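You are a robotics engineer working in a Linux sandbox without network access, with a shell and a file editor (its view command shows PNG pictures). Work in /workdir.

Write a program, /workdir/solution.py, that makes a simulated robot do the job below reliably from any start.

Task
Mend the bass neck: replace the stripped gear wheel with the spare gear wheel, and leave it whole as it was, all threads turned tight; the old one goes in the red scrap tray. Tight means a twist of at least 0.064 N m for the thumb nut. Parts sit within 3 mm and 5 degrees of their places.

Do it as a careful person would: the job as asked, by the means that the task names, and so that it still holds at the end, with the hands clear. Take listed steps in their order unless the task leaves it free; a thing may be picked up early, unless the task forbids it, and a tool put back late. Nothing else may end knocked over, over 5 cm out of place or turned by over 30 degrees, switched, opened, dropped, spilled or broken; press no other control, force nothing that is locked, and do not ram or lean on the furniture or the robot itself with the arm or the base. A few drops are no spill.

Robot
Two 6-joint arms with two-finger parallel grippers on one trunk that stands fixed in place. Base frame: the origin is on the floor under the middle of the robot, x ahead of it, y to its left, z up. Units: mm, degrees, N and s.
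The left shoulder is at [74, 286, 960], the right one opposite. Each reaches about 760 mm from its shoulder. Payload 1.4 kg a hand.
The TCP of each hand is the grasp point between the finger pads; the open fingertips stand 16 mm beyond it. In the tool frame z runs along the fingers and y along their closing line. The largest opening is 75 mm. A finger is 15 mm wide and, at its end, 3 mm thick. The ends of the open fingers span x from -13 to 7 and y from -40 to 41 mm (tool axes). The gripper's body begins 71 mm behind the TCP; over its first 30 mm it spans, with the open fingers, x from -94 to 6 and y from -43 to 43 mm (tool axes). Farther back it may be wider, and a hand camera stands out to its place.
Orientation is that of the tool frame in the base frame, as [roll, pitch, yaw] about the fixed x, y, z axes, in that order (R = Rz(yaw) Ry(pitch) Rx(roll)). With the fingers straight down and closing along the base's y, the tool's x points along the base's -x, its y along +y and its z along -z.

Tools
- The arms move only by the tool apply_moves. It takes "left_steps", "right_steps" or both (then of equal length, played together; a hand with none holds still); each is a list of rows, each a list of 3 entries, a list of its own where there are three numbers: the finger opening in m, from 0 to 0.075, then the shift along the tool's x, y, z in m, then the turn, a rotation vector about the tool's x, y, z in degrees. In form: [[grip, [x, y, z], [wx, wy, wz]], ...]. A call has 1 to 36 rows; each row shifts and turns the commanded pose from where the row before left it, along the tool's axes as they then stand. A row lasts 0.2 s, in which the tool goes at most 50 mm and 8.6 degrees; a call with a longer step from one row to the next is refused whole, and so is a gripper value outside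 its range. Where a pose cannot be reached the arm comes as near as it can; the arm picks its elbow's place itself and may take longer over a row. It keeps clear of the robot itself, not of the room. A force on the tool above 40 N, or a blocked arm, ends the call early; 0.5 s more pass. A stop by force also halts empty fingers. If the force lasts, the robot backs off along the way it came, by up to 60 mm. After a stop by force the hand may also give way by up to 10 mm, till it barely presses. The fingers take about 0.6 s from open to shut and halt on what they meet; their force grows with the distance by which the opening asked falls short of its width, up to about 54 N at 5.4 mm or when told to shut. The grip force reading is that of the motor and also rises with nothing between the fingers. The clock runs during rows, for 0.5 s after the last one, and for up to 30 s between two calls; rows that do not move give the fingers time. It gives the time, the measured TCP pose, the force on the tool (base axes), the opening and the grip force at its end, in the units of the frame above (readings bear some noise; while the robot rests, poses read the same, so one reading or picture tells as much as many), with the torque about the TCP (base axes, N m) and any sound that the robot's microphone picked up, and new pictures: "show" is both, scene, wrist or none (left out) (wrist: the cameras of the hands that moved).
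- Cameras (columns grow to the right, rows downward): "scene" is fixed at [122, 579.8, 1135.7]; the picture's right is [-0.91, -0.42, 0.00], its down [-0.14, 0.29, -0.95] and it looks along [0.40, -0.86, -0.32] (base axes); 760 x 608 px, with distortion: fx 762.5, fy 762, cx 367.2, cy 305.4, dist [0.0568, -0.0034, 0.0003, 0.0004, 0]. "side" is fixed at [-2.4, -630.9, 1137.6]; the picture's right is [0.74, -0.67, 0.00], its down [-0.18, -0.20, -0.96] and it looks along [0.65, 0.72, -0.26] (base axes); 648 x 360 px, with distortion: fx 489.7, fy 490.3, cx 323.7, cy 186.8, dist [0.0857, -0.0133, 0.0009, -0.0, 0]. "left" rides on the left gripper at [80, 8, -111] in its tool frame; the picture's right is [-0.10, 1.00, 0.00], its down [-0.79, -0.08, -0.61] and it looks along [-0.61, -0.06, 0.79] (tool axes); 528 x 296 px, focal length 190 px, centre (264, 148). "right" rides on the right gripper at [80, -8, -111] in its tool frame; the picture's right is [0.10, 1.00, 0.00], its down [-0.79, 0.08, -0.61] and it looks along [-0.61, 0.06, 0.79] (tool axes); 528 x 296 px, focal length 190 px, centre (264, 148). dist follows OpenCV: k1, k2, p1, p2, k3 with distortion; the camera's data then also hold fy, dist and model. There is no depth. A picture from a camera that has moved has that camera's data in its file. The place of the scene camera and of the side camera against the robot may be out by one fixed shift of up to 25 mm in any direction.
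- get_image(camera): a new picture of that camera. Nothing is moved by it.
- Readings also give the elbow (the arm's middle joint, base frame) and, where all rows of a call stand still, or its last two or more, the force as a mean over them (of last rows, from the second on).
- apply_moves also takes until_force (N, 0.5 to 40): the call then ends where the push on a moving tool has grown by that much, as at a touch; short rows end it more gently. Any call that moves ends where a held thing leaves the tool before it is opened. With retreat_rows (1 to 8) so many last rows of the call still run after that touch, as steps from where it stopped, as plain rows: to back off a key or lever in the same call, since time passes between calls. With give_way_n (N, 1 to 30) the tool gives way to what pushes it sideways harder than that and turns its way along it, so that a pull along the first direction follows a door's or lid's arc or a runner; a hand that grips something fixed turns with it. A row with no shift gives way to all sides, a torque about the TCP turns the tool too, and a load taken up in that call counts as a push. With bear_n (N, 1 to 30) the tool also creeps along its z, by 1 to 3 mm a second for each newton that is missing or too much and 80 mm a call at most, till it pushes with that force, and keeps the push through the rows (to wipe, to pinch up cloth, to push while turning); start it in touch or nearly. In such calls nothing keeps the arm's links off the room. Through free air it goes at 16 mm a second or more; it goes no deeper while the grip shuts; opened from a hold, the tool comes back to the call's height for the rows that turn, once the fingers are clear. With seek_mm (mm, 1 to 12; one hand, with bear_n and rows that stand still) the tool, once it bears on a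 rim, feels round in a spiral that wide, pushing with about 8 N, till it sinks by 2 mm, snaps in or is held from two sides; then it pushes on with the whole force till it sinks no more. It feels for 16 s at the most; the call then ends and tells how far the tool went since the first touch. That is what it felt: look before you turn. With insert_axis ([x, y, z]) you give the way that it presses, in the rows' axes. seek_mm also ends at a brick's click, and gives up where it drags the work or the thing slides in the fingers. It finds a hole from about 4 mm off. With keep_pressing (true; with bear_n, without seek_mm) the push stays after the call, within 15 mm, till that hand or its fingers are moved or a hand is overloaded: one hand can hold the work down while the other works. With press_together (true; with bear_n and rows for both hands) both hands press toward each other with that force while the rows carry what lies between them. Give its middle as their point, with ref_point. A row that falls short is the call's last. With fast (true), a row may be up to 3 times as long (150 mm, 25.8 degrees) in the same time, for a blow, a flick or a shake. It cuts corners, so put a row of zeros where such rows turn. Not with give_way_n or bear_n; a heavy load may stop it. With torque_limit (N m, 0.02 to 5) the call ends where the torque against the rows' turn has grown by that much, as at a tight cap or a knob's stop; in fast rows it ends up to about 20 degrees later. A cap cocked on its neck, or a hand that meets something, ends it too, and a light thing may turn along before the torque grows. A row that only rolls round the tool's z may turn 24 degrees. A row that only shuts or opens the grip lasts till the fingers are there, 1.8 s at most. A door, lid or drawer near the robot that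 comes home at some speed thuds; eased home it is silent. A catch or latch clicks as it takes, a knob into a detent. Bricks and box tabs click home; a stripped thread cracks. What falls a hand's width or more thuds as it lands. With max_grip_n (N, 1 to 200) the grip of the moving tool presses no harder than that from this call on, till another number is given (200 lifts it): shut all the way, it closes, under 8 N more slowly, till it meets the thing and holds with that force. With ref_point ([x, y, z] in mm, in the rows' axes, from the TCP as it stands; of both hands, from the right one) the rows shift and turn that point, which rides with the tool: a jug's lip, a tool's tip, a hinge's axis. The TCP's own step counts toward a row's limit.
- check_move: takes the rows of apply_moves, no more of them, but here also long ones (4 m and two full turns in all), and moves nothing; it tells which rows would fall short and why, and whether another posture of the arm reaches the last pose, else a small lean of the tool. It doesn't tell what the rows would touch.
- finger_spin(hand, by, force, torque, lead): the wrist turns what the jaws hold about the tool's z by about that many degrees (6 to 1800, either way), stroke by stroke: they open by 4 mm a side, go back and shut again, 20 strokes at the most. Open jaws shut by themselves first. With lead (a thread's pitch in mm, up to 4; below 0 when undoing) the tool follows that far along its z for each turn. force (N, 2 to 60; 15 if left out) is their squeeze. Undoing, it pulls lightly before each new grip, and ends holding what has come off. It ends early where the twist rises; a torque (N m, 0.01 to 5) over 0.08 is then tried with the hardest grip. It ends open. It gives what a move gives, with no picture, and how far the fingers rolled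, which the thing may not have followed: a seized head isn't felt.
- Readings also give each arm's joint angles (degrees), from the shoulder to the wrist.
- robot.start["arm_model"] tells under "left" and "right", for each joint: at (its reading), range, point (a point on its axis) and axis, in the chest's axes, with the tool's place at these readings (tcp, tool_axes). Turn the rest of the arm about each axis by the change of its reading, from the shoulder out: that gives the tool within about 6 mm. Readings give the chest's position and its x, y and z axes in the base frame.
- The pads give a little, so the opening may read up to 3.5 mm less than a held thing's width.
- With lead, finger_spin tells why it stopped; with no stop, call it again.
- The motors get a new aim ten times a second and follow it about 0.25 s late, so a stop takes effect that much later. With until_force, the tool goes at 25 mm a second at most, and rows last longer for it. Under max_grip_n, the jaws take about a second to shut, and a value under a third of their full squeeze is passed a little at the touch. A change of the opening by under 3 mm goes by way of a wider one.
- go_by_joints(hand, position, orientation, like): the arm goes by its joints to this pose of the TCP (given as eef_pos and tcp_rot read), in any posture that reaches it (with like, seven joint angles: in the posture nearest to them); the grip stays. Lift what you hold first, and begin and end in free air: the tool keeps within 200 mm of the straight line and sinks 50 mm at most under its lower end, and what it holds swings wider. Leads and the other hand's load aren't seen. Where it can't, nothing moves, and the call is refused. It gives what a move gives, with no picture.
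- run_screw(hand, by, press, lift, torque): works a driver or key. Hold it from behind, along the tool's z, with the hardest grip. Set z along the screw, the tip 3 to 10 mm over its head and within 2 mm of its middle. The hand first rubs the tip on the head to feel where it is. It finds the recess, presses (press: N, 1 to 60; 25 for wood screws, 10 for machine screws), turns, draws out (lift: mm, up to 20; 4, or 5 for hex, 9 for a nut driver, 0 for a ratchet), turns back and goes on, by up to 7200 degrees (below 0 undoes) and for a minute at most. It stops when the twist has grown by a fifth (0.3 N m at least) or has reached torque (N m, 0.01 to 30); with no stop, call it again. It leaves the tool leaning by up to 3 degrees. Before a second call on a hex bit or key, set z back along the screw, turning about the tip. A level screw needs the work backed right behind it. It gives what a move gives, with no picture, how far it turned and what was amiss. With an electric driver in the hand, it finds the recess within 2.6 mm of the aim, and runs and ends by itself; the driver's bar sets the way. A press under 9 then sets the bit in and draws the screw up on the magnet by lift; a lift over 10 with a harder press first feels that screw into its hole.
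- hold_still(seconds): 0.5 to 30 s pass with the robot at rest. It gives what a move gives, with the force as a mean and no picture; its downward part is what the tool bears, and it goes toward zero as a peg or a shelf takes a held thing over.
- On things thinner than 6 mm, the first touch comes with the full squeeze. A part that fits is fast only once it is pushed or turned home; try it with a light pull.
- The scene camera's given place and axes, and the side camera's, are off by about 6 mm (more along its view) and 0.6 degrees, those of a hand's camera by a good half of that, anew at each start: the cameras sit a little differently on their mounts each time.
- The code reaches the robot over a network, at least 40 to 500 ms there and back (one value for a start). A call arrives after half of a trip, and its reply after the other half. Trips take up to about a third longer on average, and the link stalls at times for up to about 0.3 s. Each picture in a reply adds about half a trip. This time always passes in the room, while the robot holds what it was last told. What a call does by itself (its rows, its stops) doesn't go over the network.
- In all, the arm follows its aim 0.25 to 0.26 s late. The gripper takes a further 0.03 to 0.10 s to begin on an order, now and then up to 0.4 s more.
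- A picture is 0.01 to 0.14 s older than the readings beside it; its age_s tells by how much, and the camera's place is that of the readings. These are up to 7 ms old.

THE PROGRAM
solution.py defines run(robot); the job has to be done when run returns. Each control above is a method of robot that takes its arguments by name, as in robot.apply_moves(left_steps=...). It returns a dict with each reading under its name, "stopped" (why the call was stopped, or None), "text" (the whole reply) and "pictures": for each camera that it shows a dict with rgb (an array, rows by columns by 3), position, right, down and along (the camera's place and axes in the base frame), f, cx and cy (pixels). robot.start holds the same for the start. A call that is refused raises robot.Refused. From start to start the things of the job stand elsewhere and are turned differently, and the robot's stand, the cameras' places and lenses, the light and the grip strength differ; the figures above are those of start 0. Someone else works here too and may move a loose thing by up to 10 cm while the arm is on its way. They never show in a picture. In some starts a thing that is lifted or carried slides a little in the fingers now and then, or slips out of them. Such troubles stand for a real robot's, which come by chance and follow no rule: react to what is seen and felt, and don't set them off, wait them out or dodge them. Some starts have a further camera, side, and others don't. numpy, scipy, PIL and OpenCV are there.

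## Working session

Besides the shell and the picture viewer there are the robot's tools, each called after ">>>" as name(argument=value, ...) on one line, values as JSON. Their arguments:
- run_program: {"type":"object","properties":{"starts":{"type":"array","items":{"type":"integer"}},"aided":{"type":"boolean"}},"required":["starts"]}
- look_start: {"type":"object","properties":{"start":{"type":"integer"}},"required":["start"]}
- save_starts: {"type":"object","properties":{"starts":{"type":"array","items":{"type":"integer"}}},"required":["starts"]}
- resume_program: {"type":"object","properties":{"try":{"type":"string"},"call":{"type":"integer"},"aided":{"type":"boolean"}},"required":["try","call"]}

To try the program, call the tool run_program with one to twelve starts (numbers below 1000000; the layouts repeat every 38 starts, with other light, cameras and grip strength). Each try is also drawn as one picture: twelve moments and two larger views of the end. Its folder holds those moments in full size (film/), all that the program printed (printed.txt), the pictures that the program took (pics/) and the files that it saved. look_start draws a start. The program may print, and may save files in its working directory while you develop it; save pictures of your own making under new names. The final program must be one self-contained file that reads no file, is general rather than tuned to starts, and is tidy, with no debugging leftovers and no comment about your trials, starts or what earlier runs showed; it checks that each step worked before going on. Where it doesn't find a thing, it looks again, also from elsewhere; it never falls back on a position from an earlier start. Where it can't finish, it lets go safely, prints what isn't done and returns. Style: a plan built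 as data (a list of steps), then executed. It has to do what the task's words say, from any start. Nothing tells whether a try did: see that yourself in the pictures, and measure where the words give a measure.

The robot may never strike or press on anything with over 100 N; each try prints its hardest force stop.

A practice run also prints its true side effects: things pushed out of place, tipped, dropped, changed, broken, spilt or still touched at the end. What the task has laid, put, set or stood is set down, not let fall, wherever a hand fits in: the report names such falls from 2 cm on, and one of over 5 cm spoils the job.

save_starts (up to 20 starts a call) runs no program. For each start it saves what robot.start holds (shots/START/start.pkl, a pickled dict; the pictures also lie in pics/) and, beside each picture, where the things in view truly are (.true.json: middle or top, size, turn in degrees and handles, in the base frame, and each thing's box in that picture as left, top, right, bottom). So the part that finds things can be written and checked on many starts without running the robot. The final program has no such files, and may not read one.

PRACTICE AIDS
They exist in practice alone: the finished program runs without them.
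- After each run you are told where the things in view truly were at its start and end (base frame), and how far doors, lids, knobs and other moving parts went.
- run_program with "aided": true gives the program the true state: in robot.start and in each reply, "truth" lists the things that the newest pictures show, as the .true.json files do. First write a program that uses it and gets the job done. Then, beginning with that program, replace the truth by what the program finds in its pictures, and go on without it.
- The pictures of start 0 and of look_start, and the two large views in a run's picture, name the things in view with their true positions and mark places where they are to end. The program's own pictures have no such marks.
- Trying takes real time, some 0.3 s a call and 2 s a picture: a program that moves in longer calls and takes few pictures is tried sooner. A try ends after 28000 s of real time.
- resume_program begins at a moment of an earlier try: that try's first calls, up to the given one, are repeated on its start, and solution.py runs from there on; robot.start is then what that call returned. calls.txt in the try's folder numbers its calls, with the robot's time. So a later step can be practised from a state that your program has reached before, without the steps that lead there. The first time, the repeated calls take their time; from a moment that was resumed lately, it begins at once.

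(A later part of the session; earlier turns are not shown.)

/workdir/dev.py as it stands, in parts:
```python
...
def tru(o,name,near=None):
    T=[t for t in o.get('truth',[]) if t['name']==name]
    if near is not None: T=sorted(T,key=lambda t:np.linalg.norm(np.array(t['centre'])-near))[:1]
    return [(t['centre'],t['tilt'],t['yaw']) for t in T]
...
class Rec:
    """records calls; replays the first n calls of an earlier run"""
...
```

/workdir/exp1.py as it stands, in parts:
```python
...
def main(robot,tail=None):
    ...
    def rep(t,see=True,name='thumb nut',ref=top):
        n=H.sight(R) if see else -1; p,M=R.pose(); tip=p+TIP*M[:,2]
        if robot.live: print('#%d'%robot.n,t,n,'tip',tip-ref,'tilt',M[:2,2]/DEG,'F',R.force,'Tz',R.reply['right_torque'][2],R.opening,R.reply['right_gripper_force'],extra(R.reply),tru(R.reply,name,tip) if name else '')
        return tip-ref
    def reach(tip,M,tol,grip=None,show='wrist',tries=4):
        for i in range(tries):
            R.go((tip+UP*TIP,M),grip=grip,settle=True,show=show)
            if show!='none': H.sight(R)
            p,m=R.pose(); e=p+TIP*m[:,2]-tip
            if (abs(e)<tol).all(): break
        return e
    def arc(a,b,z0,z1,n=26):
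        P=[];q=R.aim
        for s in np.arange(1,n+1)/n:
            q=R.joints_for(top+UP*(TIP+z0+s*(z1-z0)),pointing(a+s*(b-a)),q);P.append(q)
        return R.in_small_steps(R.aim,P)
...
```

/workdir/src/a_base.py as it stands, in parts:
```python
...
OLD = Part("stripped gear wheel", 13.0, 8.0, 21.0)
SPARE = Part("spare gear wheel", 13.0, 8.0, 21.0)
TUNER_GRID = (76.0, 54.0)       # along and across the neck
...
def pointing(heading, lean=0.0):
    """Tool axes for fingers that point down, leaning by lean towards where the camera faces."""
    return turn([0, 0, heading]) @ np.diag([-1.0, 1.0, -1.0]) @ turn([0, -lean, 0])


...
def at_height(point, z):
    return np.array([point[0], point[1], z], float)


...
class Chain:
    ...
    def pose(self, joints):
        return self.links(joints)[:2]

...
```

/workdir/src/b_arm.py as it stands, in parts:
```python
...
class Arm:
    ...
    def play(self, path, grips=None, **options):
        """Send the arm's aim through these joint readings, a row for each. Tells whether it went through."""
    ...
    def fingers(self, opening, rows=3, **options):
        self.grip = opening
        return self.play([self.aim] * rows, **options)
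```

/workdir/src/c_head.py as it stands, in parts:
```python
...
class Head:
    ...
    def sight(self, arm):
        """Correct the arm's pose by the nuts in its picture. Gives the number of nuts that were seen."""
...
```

```bash
cd /workdir && cat src/b_arm.py src/c_head.py dev.py exp1.py solution.py mont.py
```

```text
# ---------------------------------------------------------------- the arms

class Arm:
    """One arm: its motion, and its true pose as far as the readings and the pictures tell it.

    The true pose is that of the joint readings plus an error. The error (an offset and some play
    in each joint, and a shift of the whole) is estimated by a Kalman filter from sightings of the nuts.
    """
    PLAY = np.array([0.15, 0.15, 0.25, 0.25, 0.2, 0.2]) * DEG
    STICKING = np.array([0.2, 0.5, 0.45, -0.3, 0.12, 0.25]) * DEG

    def __init__(self, robot, side):
        self.robot, self.side = robot, side
        self.chain = Chain(robot.start, side)
        self.mount = Mount(side)
        self.error = np.zeros(15)
        self.doubt = np.diag(np.r_[np.array([1.5, 2, 3, 3, 3, 3]) * DEG, self.PLAY, [6.0] * 3]) ** 2
        self.joints = self.chain.home
        self.read(robot.start)
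        self.aim = self.joints
        self.grip = 75.0
        self.mount.learn(robot.start["pictures"][side], self.opening)

    def read(self, reply):
        self.reply = reply
        self.opening = reply[self.side + "_opening"]
        self.force = np.array(reply[self.side + "_contact_force"])
        rough = np.radians(np.array(reply[self.side + "_joint angles"])[Chain.JOINTS])
        rot = Rotation.from_euler("xyz", reply[self.side + "_tcp_rot"], degrees=True).as_matrix()
        joints = self.chain.solve(np.array(reply[self.side + "_eef_pos"]), rot, rough)
        joints = rough if joints is None else joints
        moved, self.joints = np.abs(joints - self.joints), joints
        kept = np.exp(-0.2 - moved / (0.5 * DEG))
        fade = np.r_[np.ones(6), kept, np.ones(3)]
        self.error = self.error * fade
        drift = (0.04 * DEG) ** 2 * moved / DEG
        self.doubt = np.outer(fade, fade) * self.doubt + np.diag(np.r_[drift, self.PLAY ** 2 * (1 - kept ** 2), 0, 0, 0])

    @property
    def slack(self):
        return self.error[:6] + self.error[6:12]

    def pose(self, joints=None):
        """The true pose of the tool."""
        place, rot = self.chain.pose((self.joints if joints is None else joints) + self.slack)
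        return place + self.error[12:], rot

    def joints_for(self, place, rot, near=None):
        """The joint readings at which the tool truly has this pose; None if there are none."""
        if near is None:
            out = place - self.chain.points[0]
            near = np.array([np.arctan2(out[1], out[0]) * self.chain.axes[0, 2], 0.8, 1.2, 1.1, np.pi / 2, 0.0])
            twist = turn_vector(self.chain.pose(near)[1].T @ rot)[2]
            near[5] = twist * np.sign(self.chain.axes[5] @ self.chain.tool[:, 2])
        joints = self.chain.solve(place - self.error[12:], rot, near + self.slack)
        return None if joints is None else joints - self.slack

    def room_at(self, place, rot):
        joints = self.joints_for(place, rot)
        return -np.pi if joints is None else self.chain.room(joints)

    # -- seeing

    def view(self):
        """The hand camera's latest picture, posed as the filter has it."""
        if self.side not in self.reply.get("pictures", {}):
            self.reply["pictures"] = self.robot.get_image(camera=self.side)["pictures"]
        place, rot = self.pose()
        view = self.mount.view(self.reply["pictures"][self.side], self.opening)
        return view.posed(place + rot @ view.place, rot @ view.axes)

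    def camera_doubt(self, view):
        """The slope of the camera's pose by the filter's state, and the pose's covariance."""
        _, _, axes, points = self.chain.links(self.joints + self.slack)
        by_joint = np.vstack([np.cross(axes, view.place - self.error[12:] - points).T, axes.T])
        slope = np.hstack([by_joint, by_joint, np.eye(6, 3)])
        return slope, slope @ self.doubt @ slope.T + np.diag([0.1] * 3 + [0.05 * DEG] * 3) ** 2

    def correct(self, view, change, left):
        """Take in that the camera's pose differs from the view's by change, with the covariance left."""
        slope, spread = self.camera_doubt(view)
        gain = self.doubt @ slope.T @ np.linalg.inv(spread)
        self.error = self.error + gain @ change
        self.doubt = self.doubt - gain @ (spread - left) @ gain.T

    # -- moving

    def play(self, path, grips=None, **options):
        """Send the arm's aim through these joint readings, a row for each. Tells whether it went through."""
        grips = [self.grip] * len(path) if grips is None else grips
        show = options.pop("show", "none")
        for first in range(0, len(path), 36):
            rows, (place, rot) = [], self.chain.pose(self.aim)
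            for joints, grip in zip(path[first:first + 36], grips[first:first + 36]):
                next_place, next_rot = self.chain.pose(joints)
                rows.append([float(grip) / 1000, (rot.T @ (next_place - place) / 1000).tolist(),
                             np.degrees(turn_vector(rot.T @ next_rot)).tolist()])
                place, rot, self.aim, self.grip = next_place, next_rot, joints, grip
            last = first + 36 >= len(path)
            self.read(self.robot.apply_moves(**{self.side + "_steps": rows}, show=show if last else "none", **options))
            if self.reply["stopped"] or "out of reach" in self.reply["text"]:
                self.aim = self.joints
                return False
        return True

    def line(self, place, rot, start=None, step=25.0):
        """Joint readings along the straight line to a true pose, from the aim or from start."""
        joints = self.aim if start is None else start
        origin, tool = self.pose(joints)
        goal = self.joints_for(place, rot)
        if goal is None or self.chain.room(goal) < 0:
            raise Trouble(f"the {self.side} arm can't reach {np.round(place)}")
        count = int(max(1, np.ceil(length(place - origin) / step), np.ceil(np.abs(goal - joints).max() / (6 * DEG)),
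                        np.ceil(length(turn_vector(tool.T @ rot)) / (6 * DEG))))
        path, first = [], joints
        for share in np.arange(1, count + 1) / count:
            blend = first + share * (goal - first)
            joints = self.joints_for(origin + share * (place - origin), self.pose(blend)[1], blend)
            path.append(joints if joints is not None and self.chain.room(joints) > 0 else blend)
        return self.in_small_steps(first, path)

    def in_small_steps(self, joints, path):
        fine = []
        for goal in path:
            (a, rot_a), (b, rot_b) = self.chain.pose(joints), self.chain.pose(goal)
            count = int(max(length(b - a) / 40, length(turn_vector(rot_a.T @ rot_b)) / (7.5 * DEG))) + 1
            fine += [joints + (goal - joints) * (k + 1) / count for k in range(count)]
            joints = goal
        return fine

    def shake(self, joints):
        """A dying wiggle about these readings, which frees the joints from their friction."""
        return [joints + self.STICKING * size * (-1) ** k for k, size in enumerate(np.linspace(2, 0.2, 12))] + [joints]

    def go(self, *poses, grip=None, settle=False, step=25.0, **options):
        """Go in straight lines through true poses."""
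        path = []
        for place, rot in poses:
            path += self.line(place, rot, path[-1] if path else None, step)
        path += [path[-1]] + (self.shake(path[-1]) if settle else [path[-1]])
        self.grip = self.grip if grip is None else grip
        done = self.play(path, **options)
        if settle:
            self.aim = self.joints
        return done

    def fingers(self, opening, rows=3, **options):
        self.grip = opening
        return self.play([self.aim] * rows, **options)


# ---------------------------------------------------------------- the headstock

def nut_like_spots(view, middle, half):
    """Dark rings round a bright stud in the level plane through middle: rows of x, y and contrast."""
    light, valid, points = view.from_above(np.log(view.rgb.max(2) + 8), middle, half)
    radius = np.hypot(*np.mgrid[-14:15, -14:15])

    def mean(image, low, high):
        ring = ((radius >= low) & (radius < high)).astype(np.float32)
        return cv2.filter2D(image.astype(np.float32), -1, ring / ring.sum())

    body = mean(light, 4.5, 7.5)
    score = np.minimum(ndimage.maximum_filter(mean(light, 0, 1.6), 3) - body, mean(light, 10.5, 13) - body)
    score *= mean(valid, 0, 7) > 0.8
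    peaks = (score == ndimage.maximum_filter(score, 11)) & (score > 0.3)
    spots = np.c_[points[peaks][:, :2], score[peaks]]
    return spots[np.argsort(-spots[:, 2])[:14]]


def fit_nuts(view, tops, prior, start=None, reaches=(4, 3, 2, 1.5, 1.5)):
    """The change of the camera's pose that lays the nuts' outlines on the picture."""
    def measure(x, reach):
        moved = view.moved(x)
        points, pixels, normals = map(np.concatenate, zip(*[moved.outline(t, NUT.radius, NUT.height) for t in tops]))
        pixels = pixels + x[6] * normals
        offset, strength = find_edges(view.grey, pixels, normals, reach)
        trust = np.clip((strength - 6) / 20, 0, 1) * view.sees(pixels)
        return offset, trust, np.c_[moved.pose_slope(points, normals), np.ones(len(points))]

    spread = np.diag([0.0] * 6 + [0.15 ** 2])
    spread[:6, :6] = prior
    x, left, good = fit_edges(measure, spread, reaches, None if start is None else np.r_[start, 0])
    return x[:6], left[:6, :6], good.reshape(len(tops), -1).mean(1)


class Head:
    """The four tuners. All places are reckoned from where their nuts were first seen."""

    def __init__(self, middle, heading):
        self.middle, self.heading = np.array(middle, float), heading
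        self.along, self.across = turn([0, 0, heading])[:, :2].T
        self.tops = np.array([self.middle + (a * TUNER_GRID[0] * self.along + b * TUNER_GRID[1] * self.across) / 2
                              for a in (-1, 1) for b in (-1, 1)])
        self.marks = list(range(4))
        self.table = self.middle[2] - STACK_OVER_TABLE

    def guesses(self, view, prior):
        """Changes of the camera's pose that lay the nuts on nut-like spots, the likeliest first."""
        tops, spots = self.tops[self.marks], nut_like_spots(view, self.middle, 110)
        whiten, tried = np.linalg.inv(np.linalg.cholesky(prior)), {}
        for top, spot in itertools.product(tops, spots):
            gaps = np.linalg.norm(spots[None, :, :2] - (tops - top)[:, None, :2] - spot[:2], axis=2)
            pairs = tuple((k, j) for k, j in enumerate(gaps.argmin(1)) if gaps[k, j] < 14)
            if len(pairs) < 2 or pairs in tried or length(spot[:2] - top[:2]) > 60:
                continue
            mine, seen = map(list, zip(*pairs))
            pixels = view.project(np.c_[spots[seen, :2], tops[mine, 2]])
            fit = least_squares(lambda x: np.r_[(view.moved(x).project(tops[mine]) - pixels).ravel(), whiten @ x],
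                                np.zeros(6), x_scale=[1] * 3 + [0.01] * 3)
            tried[pairs] = (fit.cost - 6 * len(pairs), fit.x)
        return [x for _, x in sorted(tried.values(), key=lambda entry: entry[0])[:3]]

    def sight(self, arm):
        """Correct the arm's pose by the nuts in its picture. Gives the number of nuts that were seen."""
        view = arm.view()
        prior, tops = arm.camera_doubt(view)[1], self.tops[self.marks]
        shown = np.array([view.sees(view.outline(top, NUT.radius, NUT.height)[1]).mean() for top in tops])
        fits = [fit_nuts(view, tops, prior)]
        if fits[0][2].sum() < 0.7 * shown.sum():
            fits += [fit_nuts(view, tops, prior, start) for start in self.guesses(view, prior)]
        change, left, shares = max(fits, key=lambda fit: fit[2].sum())
        count = int((shares > 0.5).sum())
        if count < 1 or shares.sum() < 0.55 * shown.sum():
            return 0
        arm.correct(view, change, left)
        return count
import glob,pickle,os,numpy as np
np.set_printoptions(precision=2,suppress=True,linewidth=200,formatter={'float':lambda x:'%.2f'%x})
def load(g):
    for f in sorted(glob.glob('/workdir/src/*.py')): exec(compile(open(f).read(),f,'exec'),g)
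def extra(o): return ' | '.join(l for l in o['text'].split('\n') if l and not l.startswith(('left_','right_','chest','clock','right joints','left joints')))
def tru(o,name,near=None):
    T=[t for t in o.get('truth',[]) if t['name']==name]
    if near is not None: T=sorted(T,key=lambda t:np.linalg.norm(np.array(t['centre'])-near))[:1]
    return [(t['centre'],t['tilt'],t['yaw']) for t in T]
def t6(R):
    tcp,_,A,P=R.chain.links(R.joints)
    return float(A[5]@(np.array(R.reply[R.side+'_torque'])+np.cross(tcp-P[5],R.force)/1000))
import cv2,copy
def _pack(o):
    o=dict(o)
    for k in('scene','left','right','side'): o.pop(k,None)
    o['pictures']={c:dict(p,rgb=cv2.imencode('.png',p['rgb'])[1]) for c,p in o.get('pictures',{}).items()}
    return o
def _unpack(o):
    o=dict(o); o['pictures']={c:dict(p,rgb=cv2.imdecode(p['rgb'],1)) for c,p in o['pictures'].items()}
    return o
def readlog(run):
    out=[]
    with open(f'/workdir/runs/{run}/log.pkl','rb') as f:
        while True:
            try: out.append(pickle.load(f))
            except EOFError: return out
class EndOfLog(BaseException): pass
class _Refused(Exception): pass
class Rec:
    """records calls; replays the first n calls of an earlier run"""
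    def __init__(s,robot,run=None,n=10**9):
        s.robot=robot; s.old=readlog(run)[:n+1] if run else []; s.n=0
        s.Refused=robot.Refused if robot else _Refused
        s.f=open('log.pkl','wb') if robot else None
        e=s.old[0] if s.old else ('start',{},_pack(robot.start))
        s.start=_unpack(e[2]); s.put(e); s.last=s.start; s.truth=s.start.get('truth')
    def put(s,e):
        if s.f: pickle.dump(e,s.f); s.f.flush()
    @property
    def live(s): return s.n>=len(s.old)
    def __getattr__(s,name):
        if name.startswith('_'): raise AttributeError(name)
        def call(**kw):
            s.n+=1
            if s.n<len(s.old):
                e=s.old[s.n]
                if e[0]!=name: print('REPLAY MISMATCH',s.n,e[0],name); raise EndOfLog
                o=_unpack(e[2])
            elif s.robot is None: raise EndOfLog
            else: o=getattr(s.robot,name)(**kw); e=(name,kw,_pack(o))
            s.put(e); s.last=o; s.truth=o.get('truth',s.truth); return o
        return call
from dev import *
load(globals())
def main(robot,tail=None):
    global L,R,H,top,rep,reach,arc
    L=Arm(robot,'left');R=Arm(robot,'right')
    L.go((np.array([240,300,1000.]),pointing(0,5*DEG)))
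    H=Head([450.3,-68.8,822],-45*DEG); top=H.tops[0]
    def rep(t,see=True,name='thumb nut',ref=top):
        n=H.sight(R) if see else -1; p,M=R.pose(); tip=p+TIP*M[:,2]
        if robot.live: print('#%d'%robot.n,t,n,'tip',tip-ref,'tilt',M[:2,2]/DEG,'F',R.force,'Tz',R.reply['right_torque'][2],R.opening,R.reply['right_gripper_force'],extra(R.reply),tru(R.reply,name,tip) if name else '')
        return tip-ref
    def reach(tip,M,tol,grip=None,show='wrist',tries=4):
        for i in range(tries):
            R.go((tip+UP*TIP,M),grip=grip,settle=True,show=show)
            if show!='none': H.sight(R)
            p,m=R.pose(); e=p+TIP*m[:,2]-tip
            if (abs(e)<tol).all(): break
        return e
    def arc(a,b,z0,z1,n=26):
        P=[];q=R.aim
        for s in np.arange(1,n+1)/n:
            q=R.joints_for(top+UP*(TIP+z0+s*(z1-z0)),pointing(a+s*(b-a)),q);P.append(q)
        return R.in_small_steps(R.aim,P)
    for z,h in[(900,0),(880,110),(870,45),(870,-45)]:
        R.go((at_height(top,z),pointing(h*DEG)),show='wrist');H.sight(R);R.mount.learn(R.reply['pictures']['right'],R.opening)
    H.marks=[1,2,3]
    h0,h1=-55*DEG,125*DEG
    reach(top+UP*8,pointing(h0),3,34)
    for i in range(16):
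        z=-7+.5*i
        e=reach(top+UP*z,pointing(h0),2,show='wrist' if i%4==0 else 'none')
        R.fingers(0,2,max_grip_n=15)
        P=arc(h0,h1,z,z+3);R.play(P+[P[-1]])
        R.go((top+UP*(TIP+z+14),pointing(h1)),step=5,show='wrist' if i%4==0 else 'none')
        if i%4==0: print(e); zz=rep('pull')[2]
        if R.pose()[0][2]-TIP-top[2]>z+7: break
        R.go((top+UP*(TIP+z),pointing(h1)));R.grip=34
        R.play([R.aim]*2+arc(h1,h0,z+2,z+2))
    def carry(to,M,name):
        p,m=R.pose()
        R.go((at_height(p,860),m),(at_height(to,860),M),(at_height(to,740+TIP+15),M),show='wrist');rep('carried',name=name,ref=to)
    def put(to,M,name):
        carry(to,M,name)
        R.go((at_height(to,740+TIP-5),M),step=4,show='wrist');rep('down',name=name,ref=to)
        R.fingers(40,3)
        R.go((at_height(to,740+TIP+15),M),show='wrist');rep('left',name=name,ref=to)
    def over(M,grip):
        p,m=R.pose()
        R.go((at_height(p,860),m),(at_height(top,860),M),show='wrist',grip=grip);H.sight(R)
    put(np.array([300,-10,740.]),pointing(45*DEG),'thumb nut')
    M=pointing(45*DEG);over(M,28);reach(top+UP*3,M,1.5)
    print(reach(top-UP*11.5,M,np.array([1.5,1.5,.8]),tries=6))
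    R.fingers(0,2,max_grip_n=15,show='wrist');rep('washer grip',name='nylon thrust washer')
    R.go((top+UP*(TIP+12),M),step=5,show='both');rep('washer up',name='nylon thrust washer')
    put(np.array([270,40,740.]),pointing(45*DEG),'nylon thrust washer')
    M=pointing(-45*DEG);over(M,38);reach(top+UP*3,M,1.5)
    print(reach(top-UP*19,M,1.5))
    R.fingers(0,2,max_grip_n=15,show='wrist');rep('gear grip',name='stripped gear wheel')
    R.go((top+UP*(TIP+12),M),step=5,show='both');rep('gear up',name='stripped gear wheel')
    put(np.array([240,-20,740.]),pointing(45*DEG),'stripped gear wheel')
    for h in (-45,45,135):
        over(pointing(h*DEG),30); reach(top+UP*3,pointing(h*DEG),3)
    if tail: tail(globals(),robot)
import sys; sys.path.insert(0,'/workdir')
from exp1 import *
def run(robot): main(Rec(robot))
import sys,cv2,numpy as np
# usage: mont.py out scale cols x0,y0,x1,y1|all files...
out,sc,cols,box=sys.argv[1],float(sys.argv[2]),int(sys.argv[3]),sys.argv[4]
ims=[]
for f in sys.argv[5:]:
    im=cv2.imread(f)
    if box!='all':
        x0,y0,x1,y1=map(int,box.split(',')); im=im[y0:y1,x0:x1]
    im=cv2.resize(im,None,fx=sc,fy=sc,interpolation=cv2.INTER_CUBIC if sc>1 else cv2.INTER_AREA)
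    cv2.putText(im,f.split('/')[-1][:-4],(3,14),0,.5,(0,255,0),1)
    ims.append(im)
h=max(i.shape[0] for i in ims);w=max(i.shape[1] for i in ims)
ims=[cv2.copyMakeBorder(i,0,h-i.shape[0],0,w-i.shape[1],0) for i in ims]
while len(ims)%cols: ims.append(ims[0]*0)
cv2.imwrite(out,np.vstack([np.hstack(ims[i:i+cols]) for i in range(0,len(ims),cols)]))
```

```bash
cd /workdir && ls runs/011_start1 runs/011_start1/pics | head -150 | tr '\n' ' '; tail -30 runs/011_start1/printed.txt | cut -c1-330
```

```text
runs/011_start1: calls.txt film film.png log.pkl pics printed.txt solution.py  runs/011_start1/pics: 000_left.json 000_left.png 000_right.json 000_right.png 000_scene.json 000_scene.png 000_side.json 000_side.png 002_right.json 002_right.png 004_right.json 004_right.png 006_right.json 006_right.png 007_right.json 007_right.png 009_right.json 009_right.png 010_right.json 010_right.png 012_right.json 012_right.png 013_right.json 013_right.png 015_right.json 015_right.png 020_right.json 020_right.png 052_right.json 052_right.png 056_right.json 056_right.png 084_right.json 084_right.png 088_right.json 088_right.png 112_right.json 112_right.png 114_right.json 114_right.png 116_right.json 116_right.png 117_right.json 117_right.png 118_right.json 118_right.png 119_right.json 119_right.png 120_right.json 120_right.png 122_right.json 122_right.png 123_right.json 123_right.png 123_scene.json 123_scene.png 124_right.json 124_right.png 125_right.json 125_right.png 127_right.json 127_right.png 128_right.json 128_right.png 129_right.json 129_right.png 131_right.json 131_right.png 132_right.json 132_right.png 133_right.json 133_right.png 134_right.json 134_right.png 135_right.json 135_right.png 135_scene.json 135_scene.png 136_right.json 136_right.png 137_right.json 137_right.png 139_right.json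 139_right.png 140_right.json 140_right.png 141_right.json 141_right.png 143_right.json 143_right.png 144_right.json 144_right.png 145_right.json 145_right.png 146_right.json 146_right.png [0.10 -1.02 0.32]
#13 pull 2 tip [-1.51 2.02 -6.33] tilt [-0.82 0.59] F [-0.30 -0.60 -5.00] Tz -0.04 17.2 13.8  [([404.0, -61.0, 819.0], 0, -56.0)]
[0.98 0.33 0.67]
#38 pull 3 tip [-0.07 0.05 -4.09] tilt [-0.77 0.45] F [-2.20 -1.30 -6.00] Tz -0.07 17.2 13.5  [([405.0, -61.0, 821.0], 0, -56.0)]
[0.21 1.58 0.02]
#63 pull 3 tip [0.62 -0.96 -2.90] tilt [-0.40 0.15] F [1.40 1.90 -4.80] Tz -0.06 17.2 13.8  [([405.0, -61.0, 823.0], 0, -56.0)]
#83 carried 2 tip [-0.46 -3.01 17.61] tilt [0.09 -0.14] F [0.50 0.10 0.80] Tz 0.04 17.2 14.5  [([300.0, -13.0, 762.0], 1, 45.0)]
#84 down 1 tip [0.24 -1.55 0.22] tilt [0.10 -0.23] F [0.00 -1.80 2.60] Tz 0.04 17.2 14.4  [([301.0, -11.0, 744.0], 1, 45.0)]
#86 left 2 tip [-0.56 -7.79 9.97] tilt [0.08 -1.48] F [-2.00 -3.90 -1.00] Tz 0.05 40.2 0.0  [([301.0, -11.0, 744.0], 0, 45.0)]
[-0.02 -1.01 -0.02]
#91 washer grip 3 tip [-0.19 -0.80 -10.97] tilt [0.02 -0.04] F [-0.20 -0.50 0.90] Tz 0.02 15.2 10.8  [([405.0, -61.0, 812.0], 0, 135.0)]
#92 washer up 3 tip [-0.47 -0.88 7.58] tilt [-0.47 -0.38] F [0.60 -1.10 0.20] Tz 0.03 15.2 11.1  [([405.0, -61.0, 830.0], 1, 135.0)]
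#93 carried 1 tip [0.83 -0.83 19.02] tilt [-0.02 -0.02] F [1.10 0.00 0.50] Tz -0.01 15.2 11.1  [([272.0, 39.0, 759.0], 0, 135.0)]
#94 down 1 tip [2.06 0.71 2.41] tilt [0.04 0.01] F [-1.50 -2.00 2.90] Tz 0.02 15.2 10.8  [([272.0, 41.0, 742.0], 0, 135.0)]
#96 left 1 tip [-0.20 -4.00 11.28] tilt [-0.20 -0.83] F [0.50 0.80 -0.70] Tz -0.01 40.2 0.0  [([272.0, 41.0, 742.0], 0, 135.0)]
[-0.30 -1.10 -1.34]
#102 gear grip 2 tip [0.62 -0.50 -19.48] tilt [-0.22 -0.08] F [1.10 1.10 0.20] Tz 0.03 25.0 14.2  [([405.0, -61.0, 805.0], 0, 135.0)]
#103 gear up 2 tip [-0.21 -0.80 7.83] tilt [-0.38 -0.31] F [-0.60 0.10 -1.10] Tz 0.0 25.0 14.3  [([404.0, -61.0, 833.0], 1, 135.0)]
#104 carried 2 tip [-1.15 -1.72 16.12] tilt [0.11 -0.18] F [0.20 -0.30 0.80] Tz -0.02 25.0 14.7  [([239.0, -22.0, 758.0], 0, -135.0)]
#105 down 0 tip [0.48 0.28 1.57] tilt [0.27 0.06] F [-1.60 -2.30 3.60] Tz -0.01 25.0 14.2  [([240.0, -21.0, 744.0], 0, -135.0)]
#107 left 2 tip [-0.81 -3.95 11.47] tilt [0.03 -0.76] F [0.60 0.80 -0.70] Tz 0.01 40.2 0.0  [([240.0, -21.0, 744.0], 0, -135.0)]
```

View /workdir/start0/pics/000_scene.png

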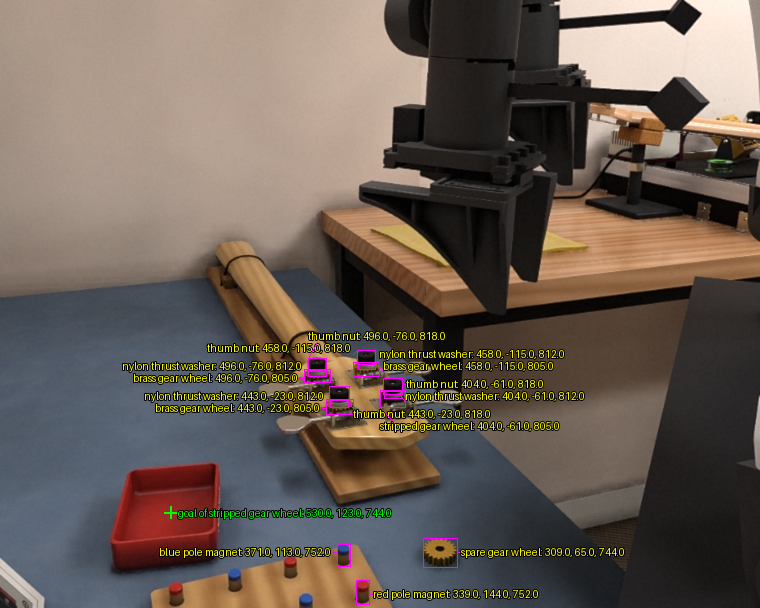

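```bash
cd /workdir/runs/011_start1/pics && python ../../../mont.py /workdir/m.png 1 3 all 002_right.png 004_right.png 116_right.png 118_right.png 123_right.png 124_right.png 127_right.png 135_right.png 136_right.png 139_right.png 143_right.png 145_right.png
```

```text
(no output)
```

View /workdir/m.png

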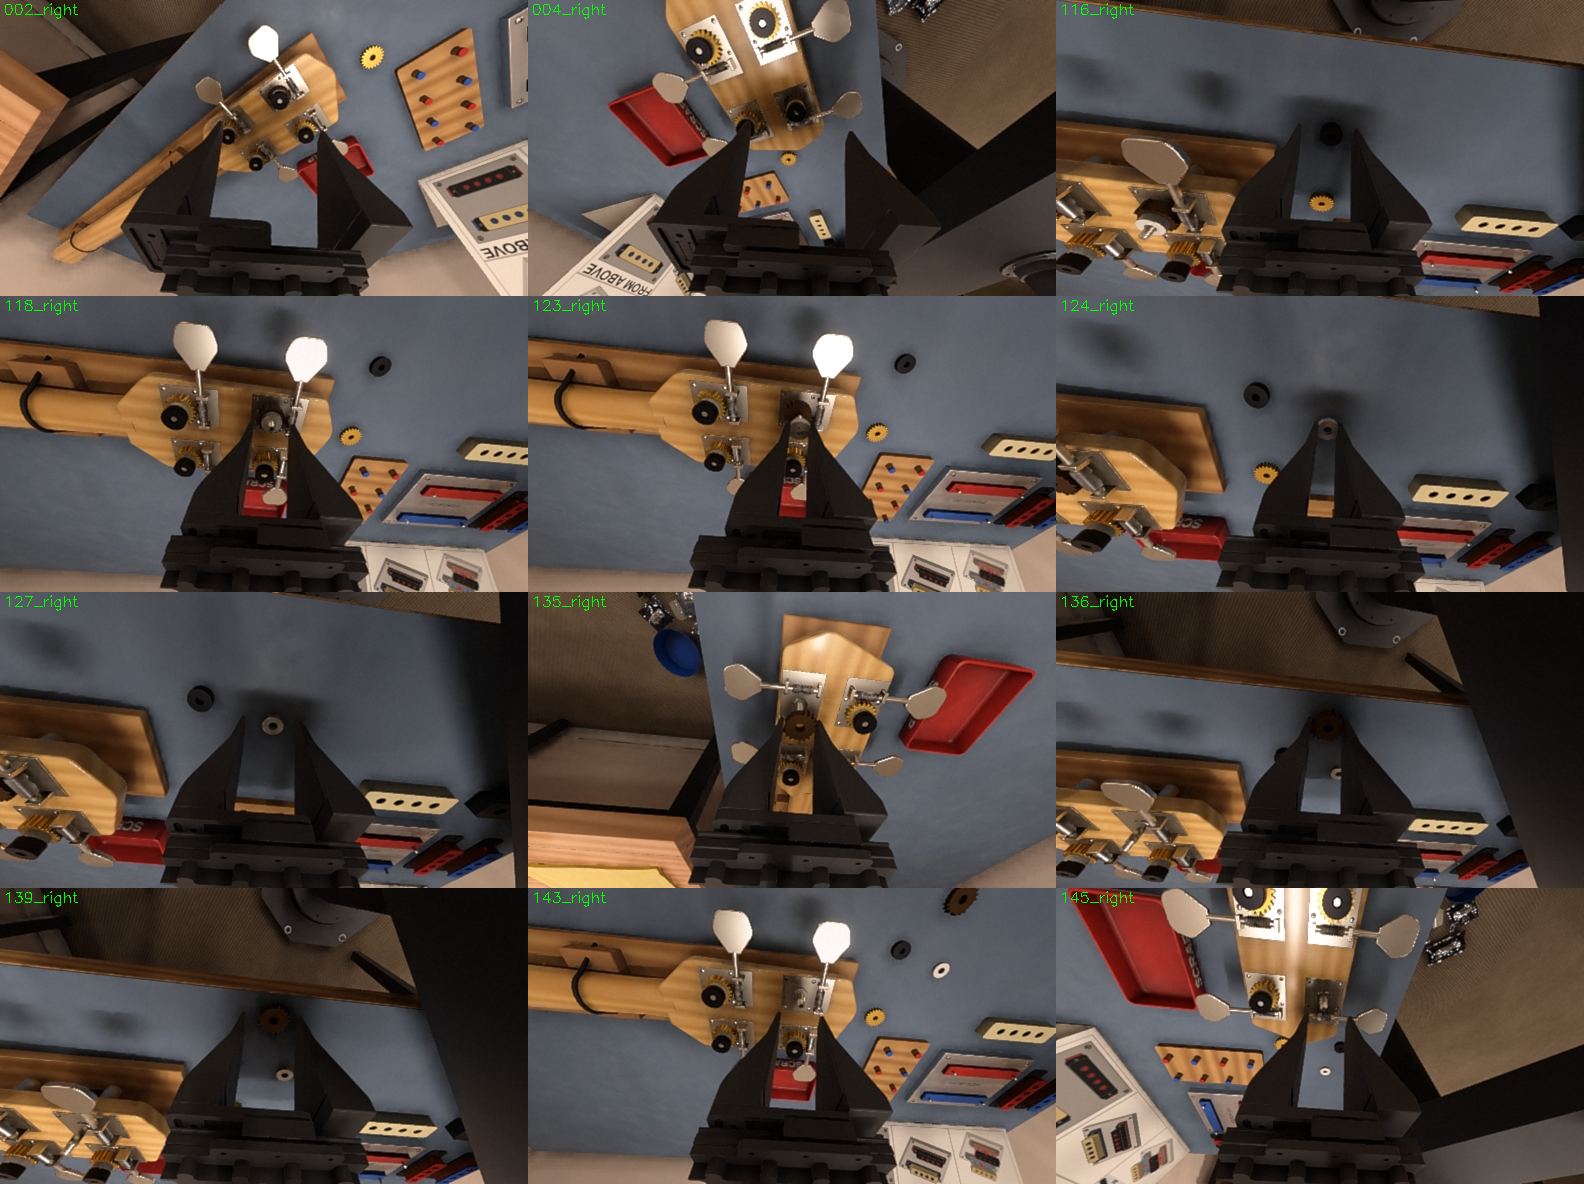

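```bash
cd /workdir/runs/011_start1/pics && python ../../../mont.py /workdir/m.png 4 4 225,85,320,165 114_right.png 116_right.png 118_right.png 123_right.png 124_right.png 127_right.png 134_right.png 135_right.png 136_right.png 141_right.png 143_right.png 145_right.png
```

```text
(no output)
```

View /workdir/m.png

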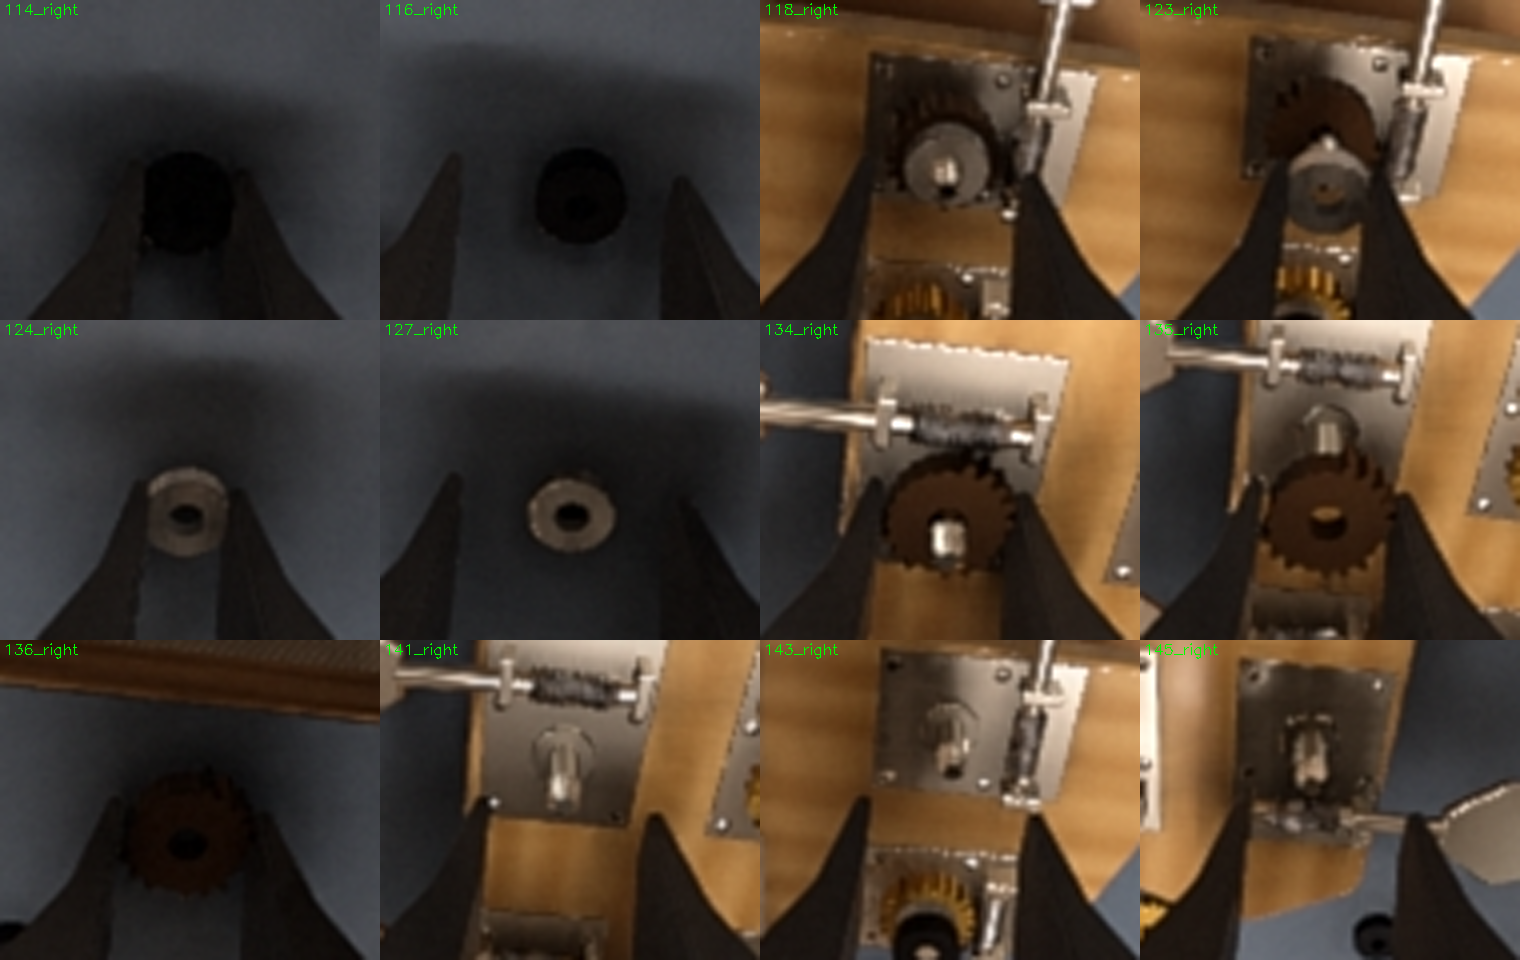

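```bash
cd /workdir && cat > exp2.py <<'E'
from exp1 import *
import exp1
def tail(G,robot):
    globals().update({k:G[k] for k in 'R H top rep reach arc'.split()})
    def pick(at,M,op,name):
        p,m=R.pose()
        R.go((at_height(p,860),m),(at_height(at,860),M),(at_height(at,740+TIP+15),M),grip=op,settle=True,show='wrist');rep('above',name=name,ref=at)
        R.go((at_height(at,740+TIP+4),M),settle=True)
        R.go((at_height(at,740+TIP-4),M),step=4,show='wrist');rep('down',name=name,ref=at)
        R.fingers(0,2,max_grip_n=15,show='wrist');rep('grip',name=name,ref=at)
        R.go((at_height(at,860),M),show='wrist');rep('up',name=name,ref=at)
    name='spare gear wheel'
    at=at_height(tru(robot.start,name)[0][0],740);print(at)
    M=pointing(-45*DEG)
    pick(at,pointing(45*DEG),42,name)
    R.go((at_height(top,860),M),show='wrist');H.sight(R)
    for off in [(0,0),(1.2,0),(-1.2,0),(0,1.2),(0,-1.2),(2.2,0),(-2.2,0),(0,2.2),(0,-2.2)]:
        o=top+M@np.r_[off,0]
        e=reach(o+UP*2,M,np.array([.6,.6,1.5]),tries=5)
        R.go((o+UP*(TIP-12),M),step=2,show='wrist');d=rep('push %s'%(off,),name=name)
        print('   in tool',M.T@e+np.r_[off,0],M.T@d)
        R.go((top+UP*(TIP+10),M),step=4)
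E
cat > solution.py <<'E'
import sys; sys.path.insert(0,'/workdir')
from exp2 import *
def run(robot): main(Rec(robot,'011_start1',113),tail)
E
tail -3 runs/011_start1/calls.txt | cut -c1-200
```

```text
111 384.0 s apply_moves
112 388.4 s apply_moves
113 392.1 s apply_moves
```

>>> resume_program(try="011_start1", call=113, aided=true)

```text
start 1: the program ran to its end; ended at 560 s after 50 calls; force stops 0; side effects: neck gear2 is still touched; picture: runs/012_start1/film.png
truly, at the start (base frame, mm): brass gear wheel middle [458.0, -114.0, 805.0], turned 135.0 degrees; nylon thrust washer middle [458.0, -114.0, 812.0], turned 135.0 degrees; brass gear wheel middle [496.0, -76.0, 805.0], turned 135.0 degrees; nylon thrust washer middle [496.0, -76.0, 812.0], turned 135.0 degrees; spare gear wheel middle [360.0, 51.0, 744.0], turned 142.0 degrees; nylon thrust washer middle [404.0, -61.0, 812.0], turned 135.0 degrees; brass gear wheel middle [443.0, -23.0, 805.0], turned 135.0 degrees; nylon thrust washer middle [443.0, -23.0, 812.0], turned 135.0 degrees; thumb nut middle [458.0, -114.0, 818.0], turned 135.0 degrees; thumb nut middle [496.0, -76.0, 818.0], turned 135.0 degrees; thumb nut middle [404.0, -61.0, 818.0], turned 135.0 degrees; thumb nut middle [443.0, -23.0, 818.0], turned 135.0 degrees; stripped gear wheel middle [404.0, -61.0, 805.0], turned 135.0 degrees; red scrap tray top [539.0, 63.0, 744.0], turned -46.0 degrees; red pole magnet middle [339.0, 144.0, 752.0], turned -45.0 degrees; blue pole magnet middle [371.0, 113.0, 752.0], turned -45.0 degrees
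truly, at the end (base frame, mm): brass gear wheel middle [458.0, -115.0, 805.0], turned 135.0 degrees; nylon thrust washer middle [458.0, -115.0, 812.0], turned 135.0 degrees; brass gear wheel middle [496.0, -76.0, 805.0], turned 135.0 degrees; nylon thrust washer middle [496.0, -76.0, 812.0], turned 135.0 degrees; spare gear wheel middle [404.0, -62.0, 830.0], turned 50.0 degrees; nylon thrust washer middle [272.0, 41.0, 742.0], turned 135.0 degrees; brass gear wheel middle [443.0, -23.0, 805.0], turned 135.0 degrees; nylon thrust washer middle [443.0, -23.0, 812.0], turned 135.0 degrees; thumb nut middle [458.0, -114.0, 818.0], turned 135.0 degrees; thumb nut middle [496.0, -76.0, 818.0], turned 135.0 degrees; thumb nut middle [301.0, -11.0, 744.0], turned 45.0 degrees; thumb nut middle [443.0, -23.0, 818.0], turned 135.0 degrees; stripped gear wheel middle [240.0, -21.0, 744.0], turned -135.0 degrees; red scrap tray top [539.0, 63.0, 744.0], turned -46.0 degrees; blue pole magnet middle [371.0, 113.0, 752.0], turned -45.0 degrees; scrap tray middle [539.0, 63.0, 754.0], turned -46.0 degrees
[0.10 -1.02 0.32]
[0.98 0.33 0.67]
[0.21 1.58 0.02]
[-0.02 -1.01 -0.02]
[-0.30 -1.10 -1.34]
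[360.00 51.00 740.00]
#114 above 0 tip [0.53 -1.85 15.00] tilt [-0.14 -0.11] F [-0.50 -0.50 1.20] Tz 0.0 41.7 0.1  [([360.0, 51.0, 744.0], 0, 142.0)]
#116 down 0 tip [1.18 1.67 2.21] tilt [0.16 0.30] F [1.80 3.10 2.20] Tz 0.01 41.7 0.2  [([360.0, 51.0, 744.0], 0, 142.0)]
#117 grip 0 tip [1.19 1.79 2.19] tilt [0.25 0.36] F [2.40 2.70 3.40] Tz 0.04 25.4 13.2  [([360.0, 52.0, 744.0], 0, 142.0)]
#118 up 2 tip [-4.09 -3.58 95.51] tilt [-0.80 -0.72] F [0.50 0.70 -1.30] Tz 0.0 25.4 13.5  [([357.0, 48.0, 839.0], 1, 141.0)]
#123 push (0, 0) 2 tip [0.16 0.13 -8.59] tilt [0.17 0.21] F [-0.30 -0.20 1.00] Tz 0.02 25.4 12.5  [([405.0, -61.0, 818.0], 1, 51.0)]
   in tool [-0.27 -0.54 -0.43] [-0.02 0.20 8.59]
#128 push (1.2, 0) 2 tip [-0.06 0.91 -8.65] tilt [0.44 0.14] F [-0.10 -0.60 -0.20] Tz -0.04 25.4 12.9  [([405.0, -61.0, 818.0], 1, 51.0)]
   in tool [0.92 -0.26 0.97] [0.68 0.60 8.65]
#135 push (-1.2, 0) 2 tip [2.02 -1.04 -1.83] tilt [0.39 0.06] F [2.50 1.90 5.60] Tz -0.01 25.4 13.0  [([407.0, -63.0, 825.0], 0, 51.0)]
   in tool [-2.21 0.34 1.23] [-2.16 0.69 1.83]
#141 push (0, 1.2) 2 tip [2.28 1.26 -2.07] tilt [0.41 0.32] F [1.50 0.90 4.60] Tz 0.0 25.4 13.0  [([407.0, -60.0, 825.0], 1, 51.0)]
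   in tool [-0.25 0.88 1.05] [-0.72 2.50 2.07]
#144 push (0, -1.2) 2 tip [-0.16 -0.21 -8.91] tilt [0.18 0.36] F [-0.50 -0.40 1.20] Tz 0.01 25.4 12.5  [([404.0, -62.0, 818.0], 0, 51.0)]
   in tool [-0.40 -1.04 -0.98] [-0.04 -0.27 8.91]
#150 push (2.2, 0) 2 tip [-0.49 1.65 -7.69] tilt [0.34 0.20] F [0.20 0.10 0.30] Tz 0.01 25.4 12.2  [([404.0, -60.0, 819.0], 2, 50.0)]
   in tool [2.11 0.03 0.37] [1.51 0.81 7.69]
#154 push (-2.2, 0) 2 tip [2.39 -0.30 -2.03] tilt [0.13 0.30] F [1.90 0.50 4.70] Tz -0.02 25.4 12.9  [([407.0, -62.0, 825.0], 2, 50.0)]
   in tool [-1.51 0.01 -1.15] [-1.90 1.48 2.03]
#157 push (0, 2.2) 2 tip [-0.32 0.94 -9.73] tilt [-0.16 -0.09] F [-1.80 -1.20 0.30] Tz -0.03 25.4 12.5  [([404.0, -60.0, 817.0], 2, 51.0)]
   in tool [0.66 2.24 0.34] [0.89 0.44 9.73]
#162 push (0, -2.2) 2 tip [-0.28 -0.18 -9.20] tilt [0.29 0.33] F [0.00 0.60 0.70] Tz -0.02 25.4 12.6  [([404.0, -61.0, 818.0], 2, 50.0)]
   in tool [0.57 -2.03 -1.49] [0.07 -0.33 9.20]
```

```bash
cd /workdir && cat > exp3.py <<'E'
from exp1 import *
import exp1
def tail(G,robot,more=None):
    globals().update({k:G[k] for k in 'R H top rep reach arc'.split()})
    def pick(at,M,op,name,up=0):
        p,m=R.pose()
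        R.go((at_height(p,860),m),(at_height(at,860),M),(at_height(at,740+TIP+15),M),grip=op,settle=True,show='wrist')
        R.go((at_height(at,740+TIP+4),M),settle=True)
        R.go((at_height(at,740+TIP-4),M),step=4,show='wrist')
        R.fingers(0,2,max_grip_n=15,show='wrist');rep('grip',name=name,ref=at)
        R.go((at_height(at,860),M),show='wrist')
    def insert(M,name,depth,off=(0,0)):
        R.go((at_height(top,860),M),show='wrist');H.sight(R)
        o=top+M@np.r_[off,0]
        e=reach(o+UP*2,M,np.array([.8,.8,1.5]),tries=5)
        R.go((o+UP*(TIP-8),M),step=2,show='wrist');d=rep('push %s'%(off,),name=name)
        if d[2]>-4:
            R.go((top+UP*(TIP-8),M),settle=True,show='wrist');d=rep('shaken',name=name)
        R.go((top+UP*(TIP-depth-6),M),step=3,show='wrist');d=rep('seat',name=name)
        R.go((top+UP*(TIP-depth-6),M),settle=True,show='wrist');d=rep('seat shaken',name=name)
    name='spare gear wheel'
    at=at_height(tru(robot.start,name)[0][0],740)
    pick(at,pointing(45*DEG),42,name)
    M=pointing(-45*DEG)
    insert(M,name,21,(-2.2,0))
    R.fingers(36,3); R.go((top+UP*(TIP+12),M),step=5,show='both');rep('left',name=name)
    name='nylon thrust washer'
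    M=pointing(45*DEG)
    pick(np.array([272,41,740.]),M,32,name)
    insert(M,name,13,(0,2.))
    R.fingers(26,3); R.go((top+UP*(TIP+12),M),step=5,show='both');rep('left',name=name)
    name='thumb nut'
    pick(np.array([301,-11,740.]),M,34,name)
    h0,h1=-55*DEG,125*DEG
    M=pointing(h1)
    R.go((at_height(top,860),M),show='wrist');H.sight(R)
    reach(top+UP*2,M,np.array([.8,.8,1.5]),tries=5);rep('over',name=name)
    R.go((top+UP*(TIP-8),M),step=2,show='wrist');d=rep('push',name=name)
    R.go((top+UP*(TIP-8),M),settle=True,show='wrist');d=rep('shaken',name=name)
    print('calls',robot.n)
    if more: return more(globals(),robot)
    P=arc(h1,h0,-8,-8);R.play(P+[P[-1]],show='wrist');rep('turned',name=name)
    R.go((top+UP*(TIP+9),pointing(h0)),step=5,show='wrist');rep('pull',name=name)
E
cat > solution.py <<'E'
import sys; sys.path.insert(0,'/workdir')
from exp3 import *
def run(robot): main(Rec(robot,'011_start1',113),tail)
E
```

```text
(no output)
```

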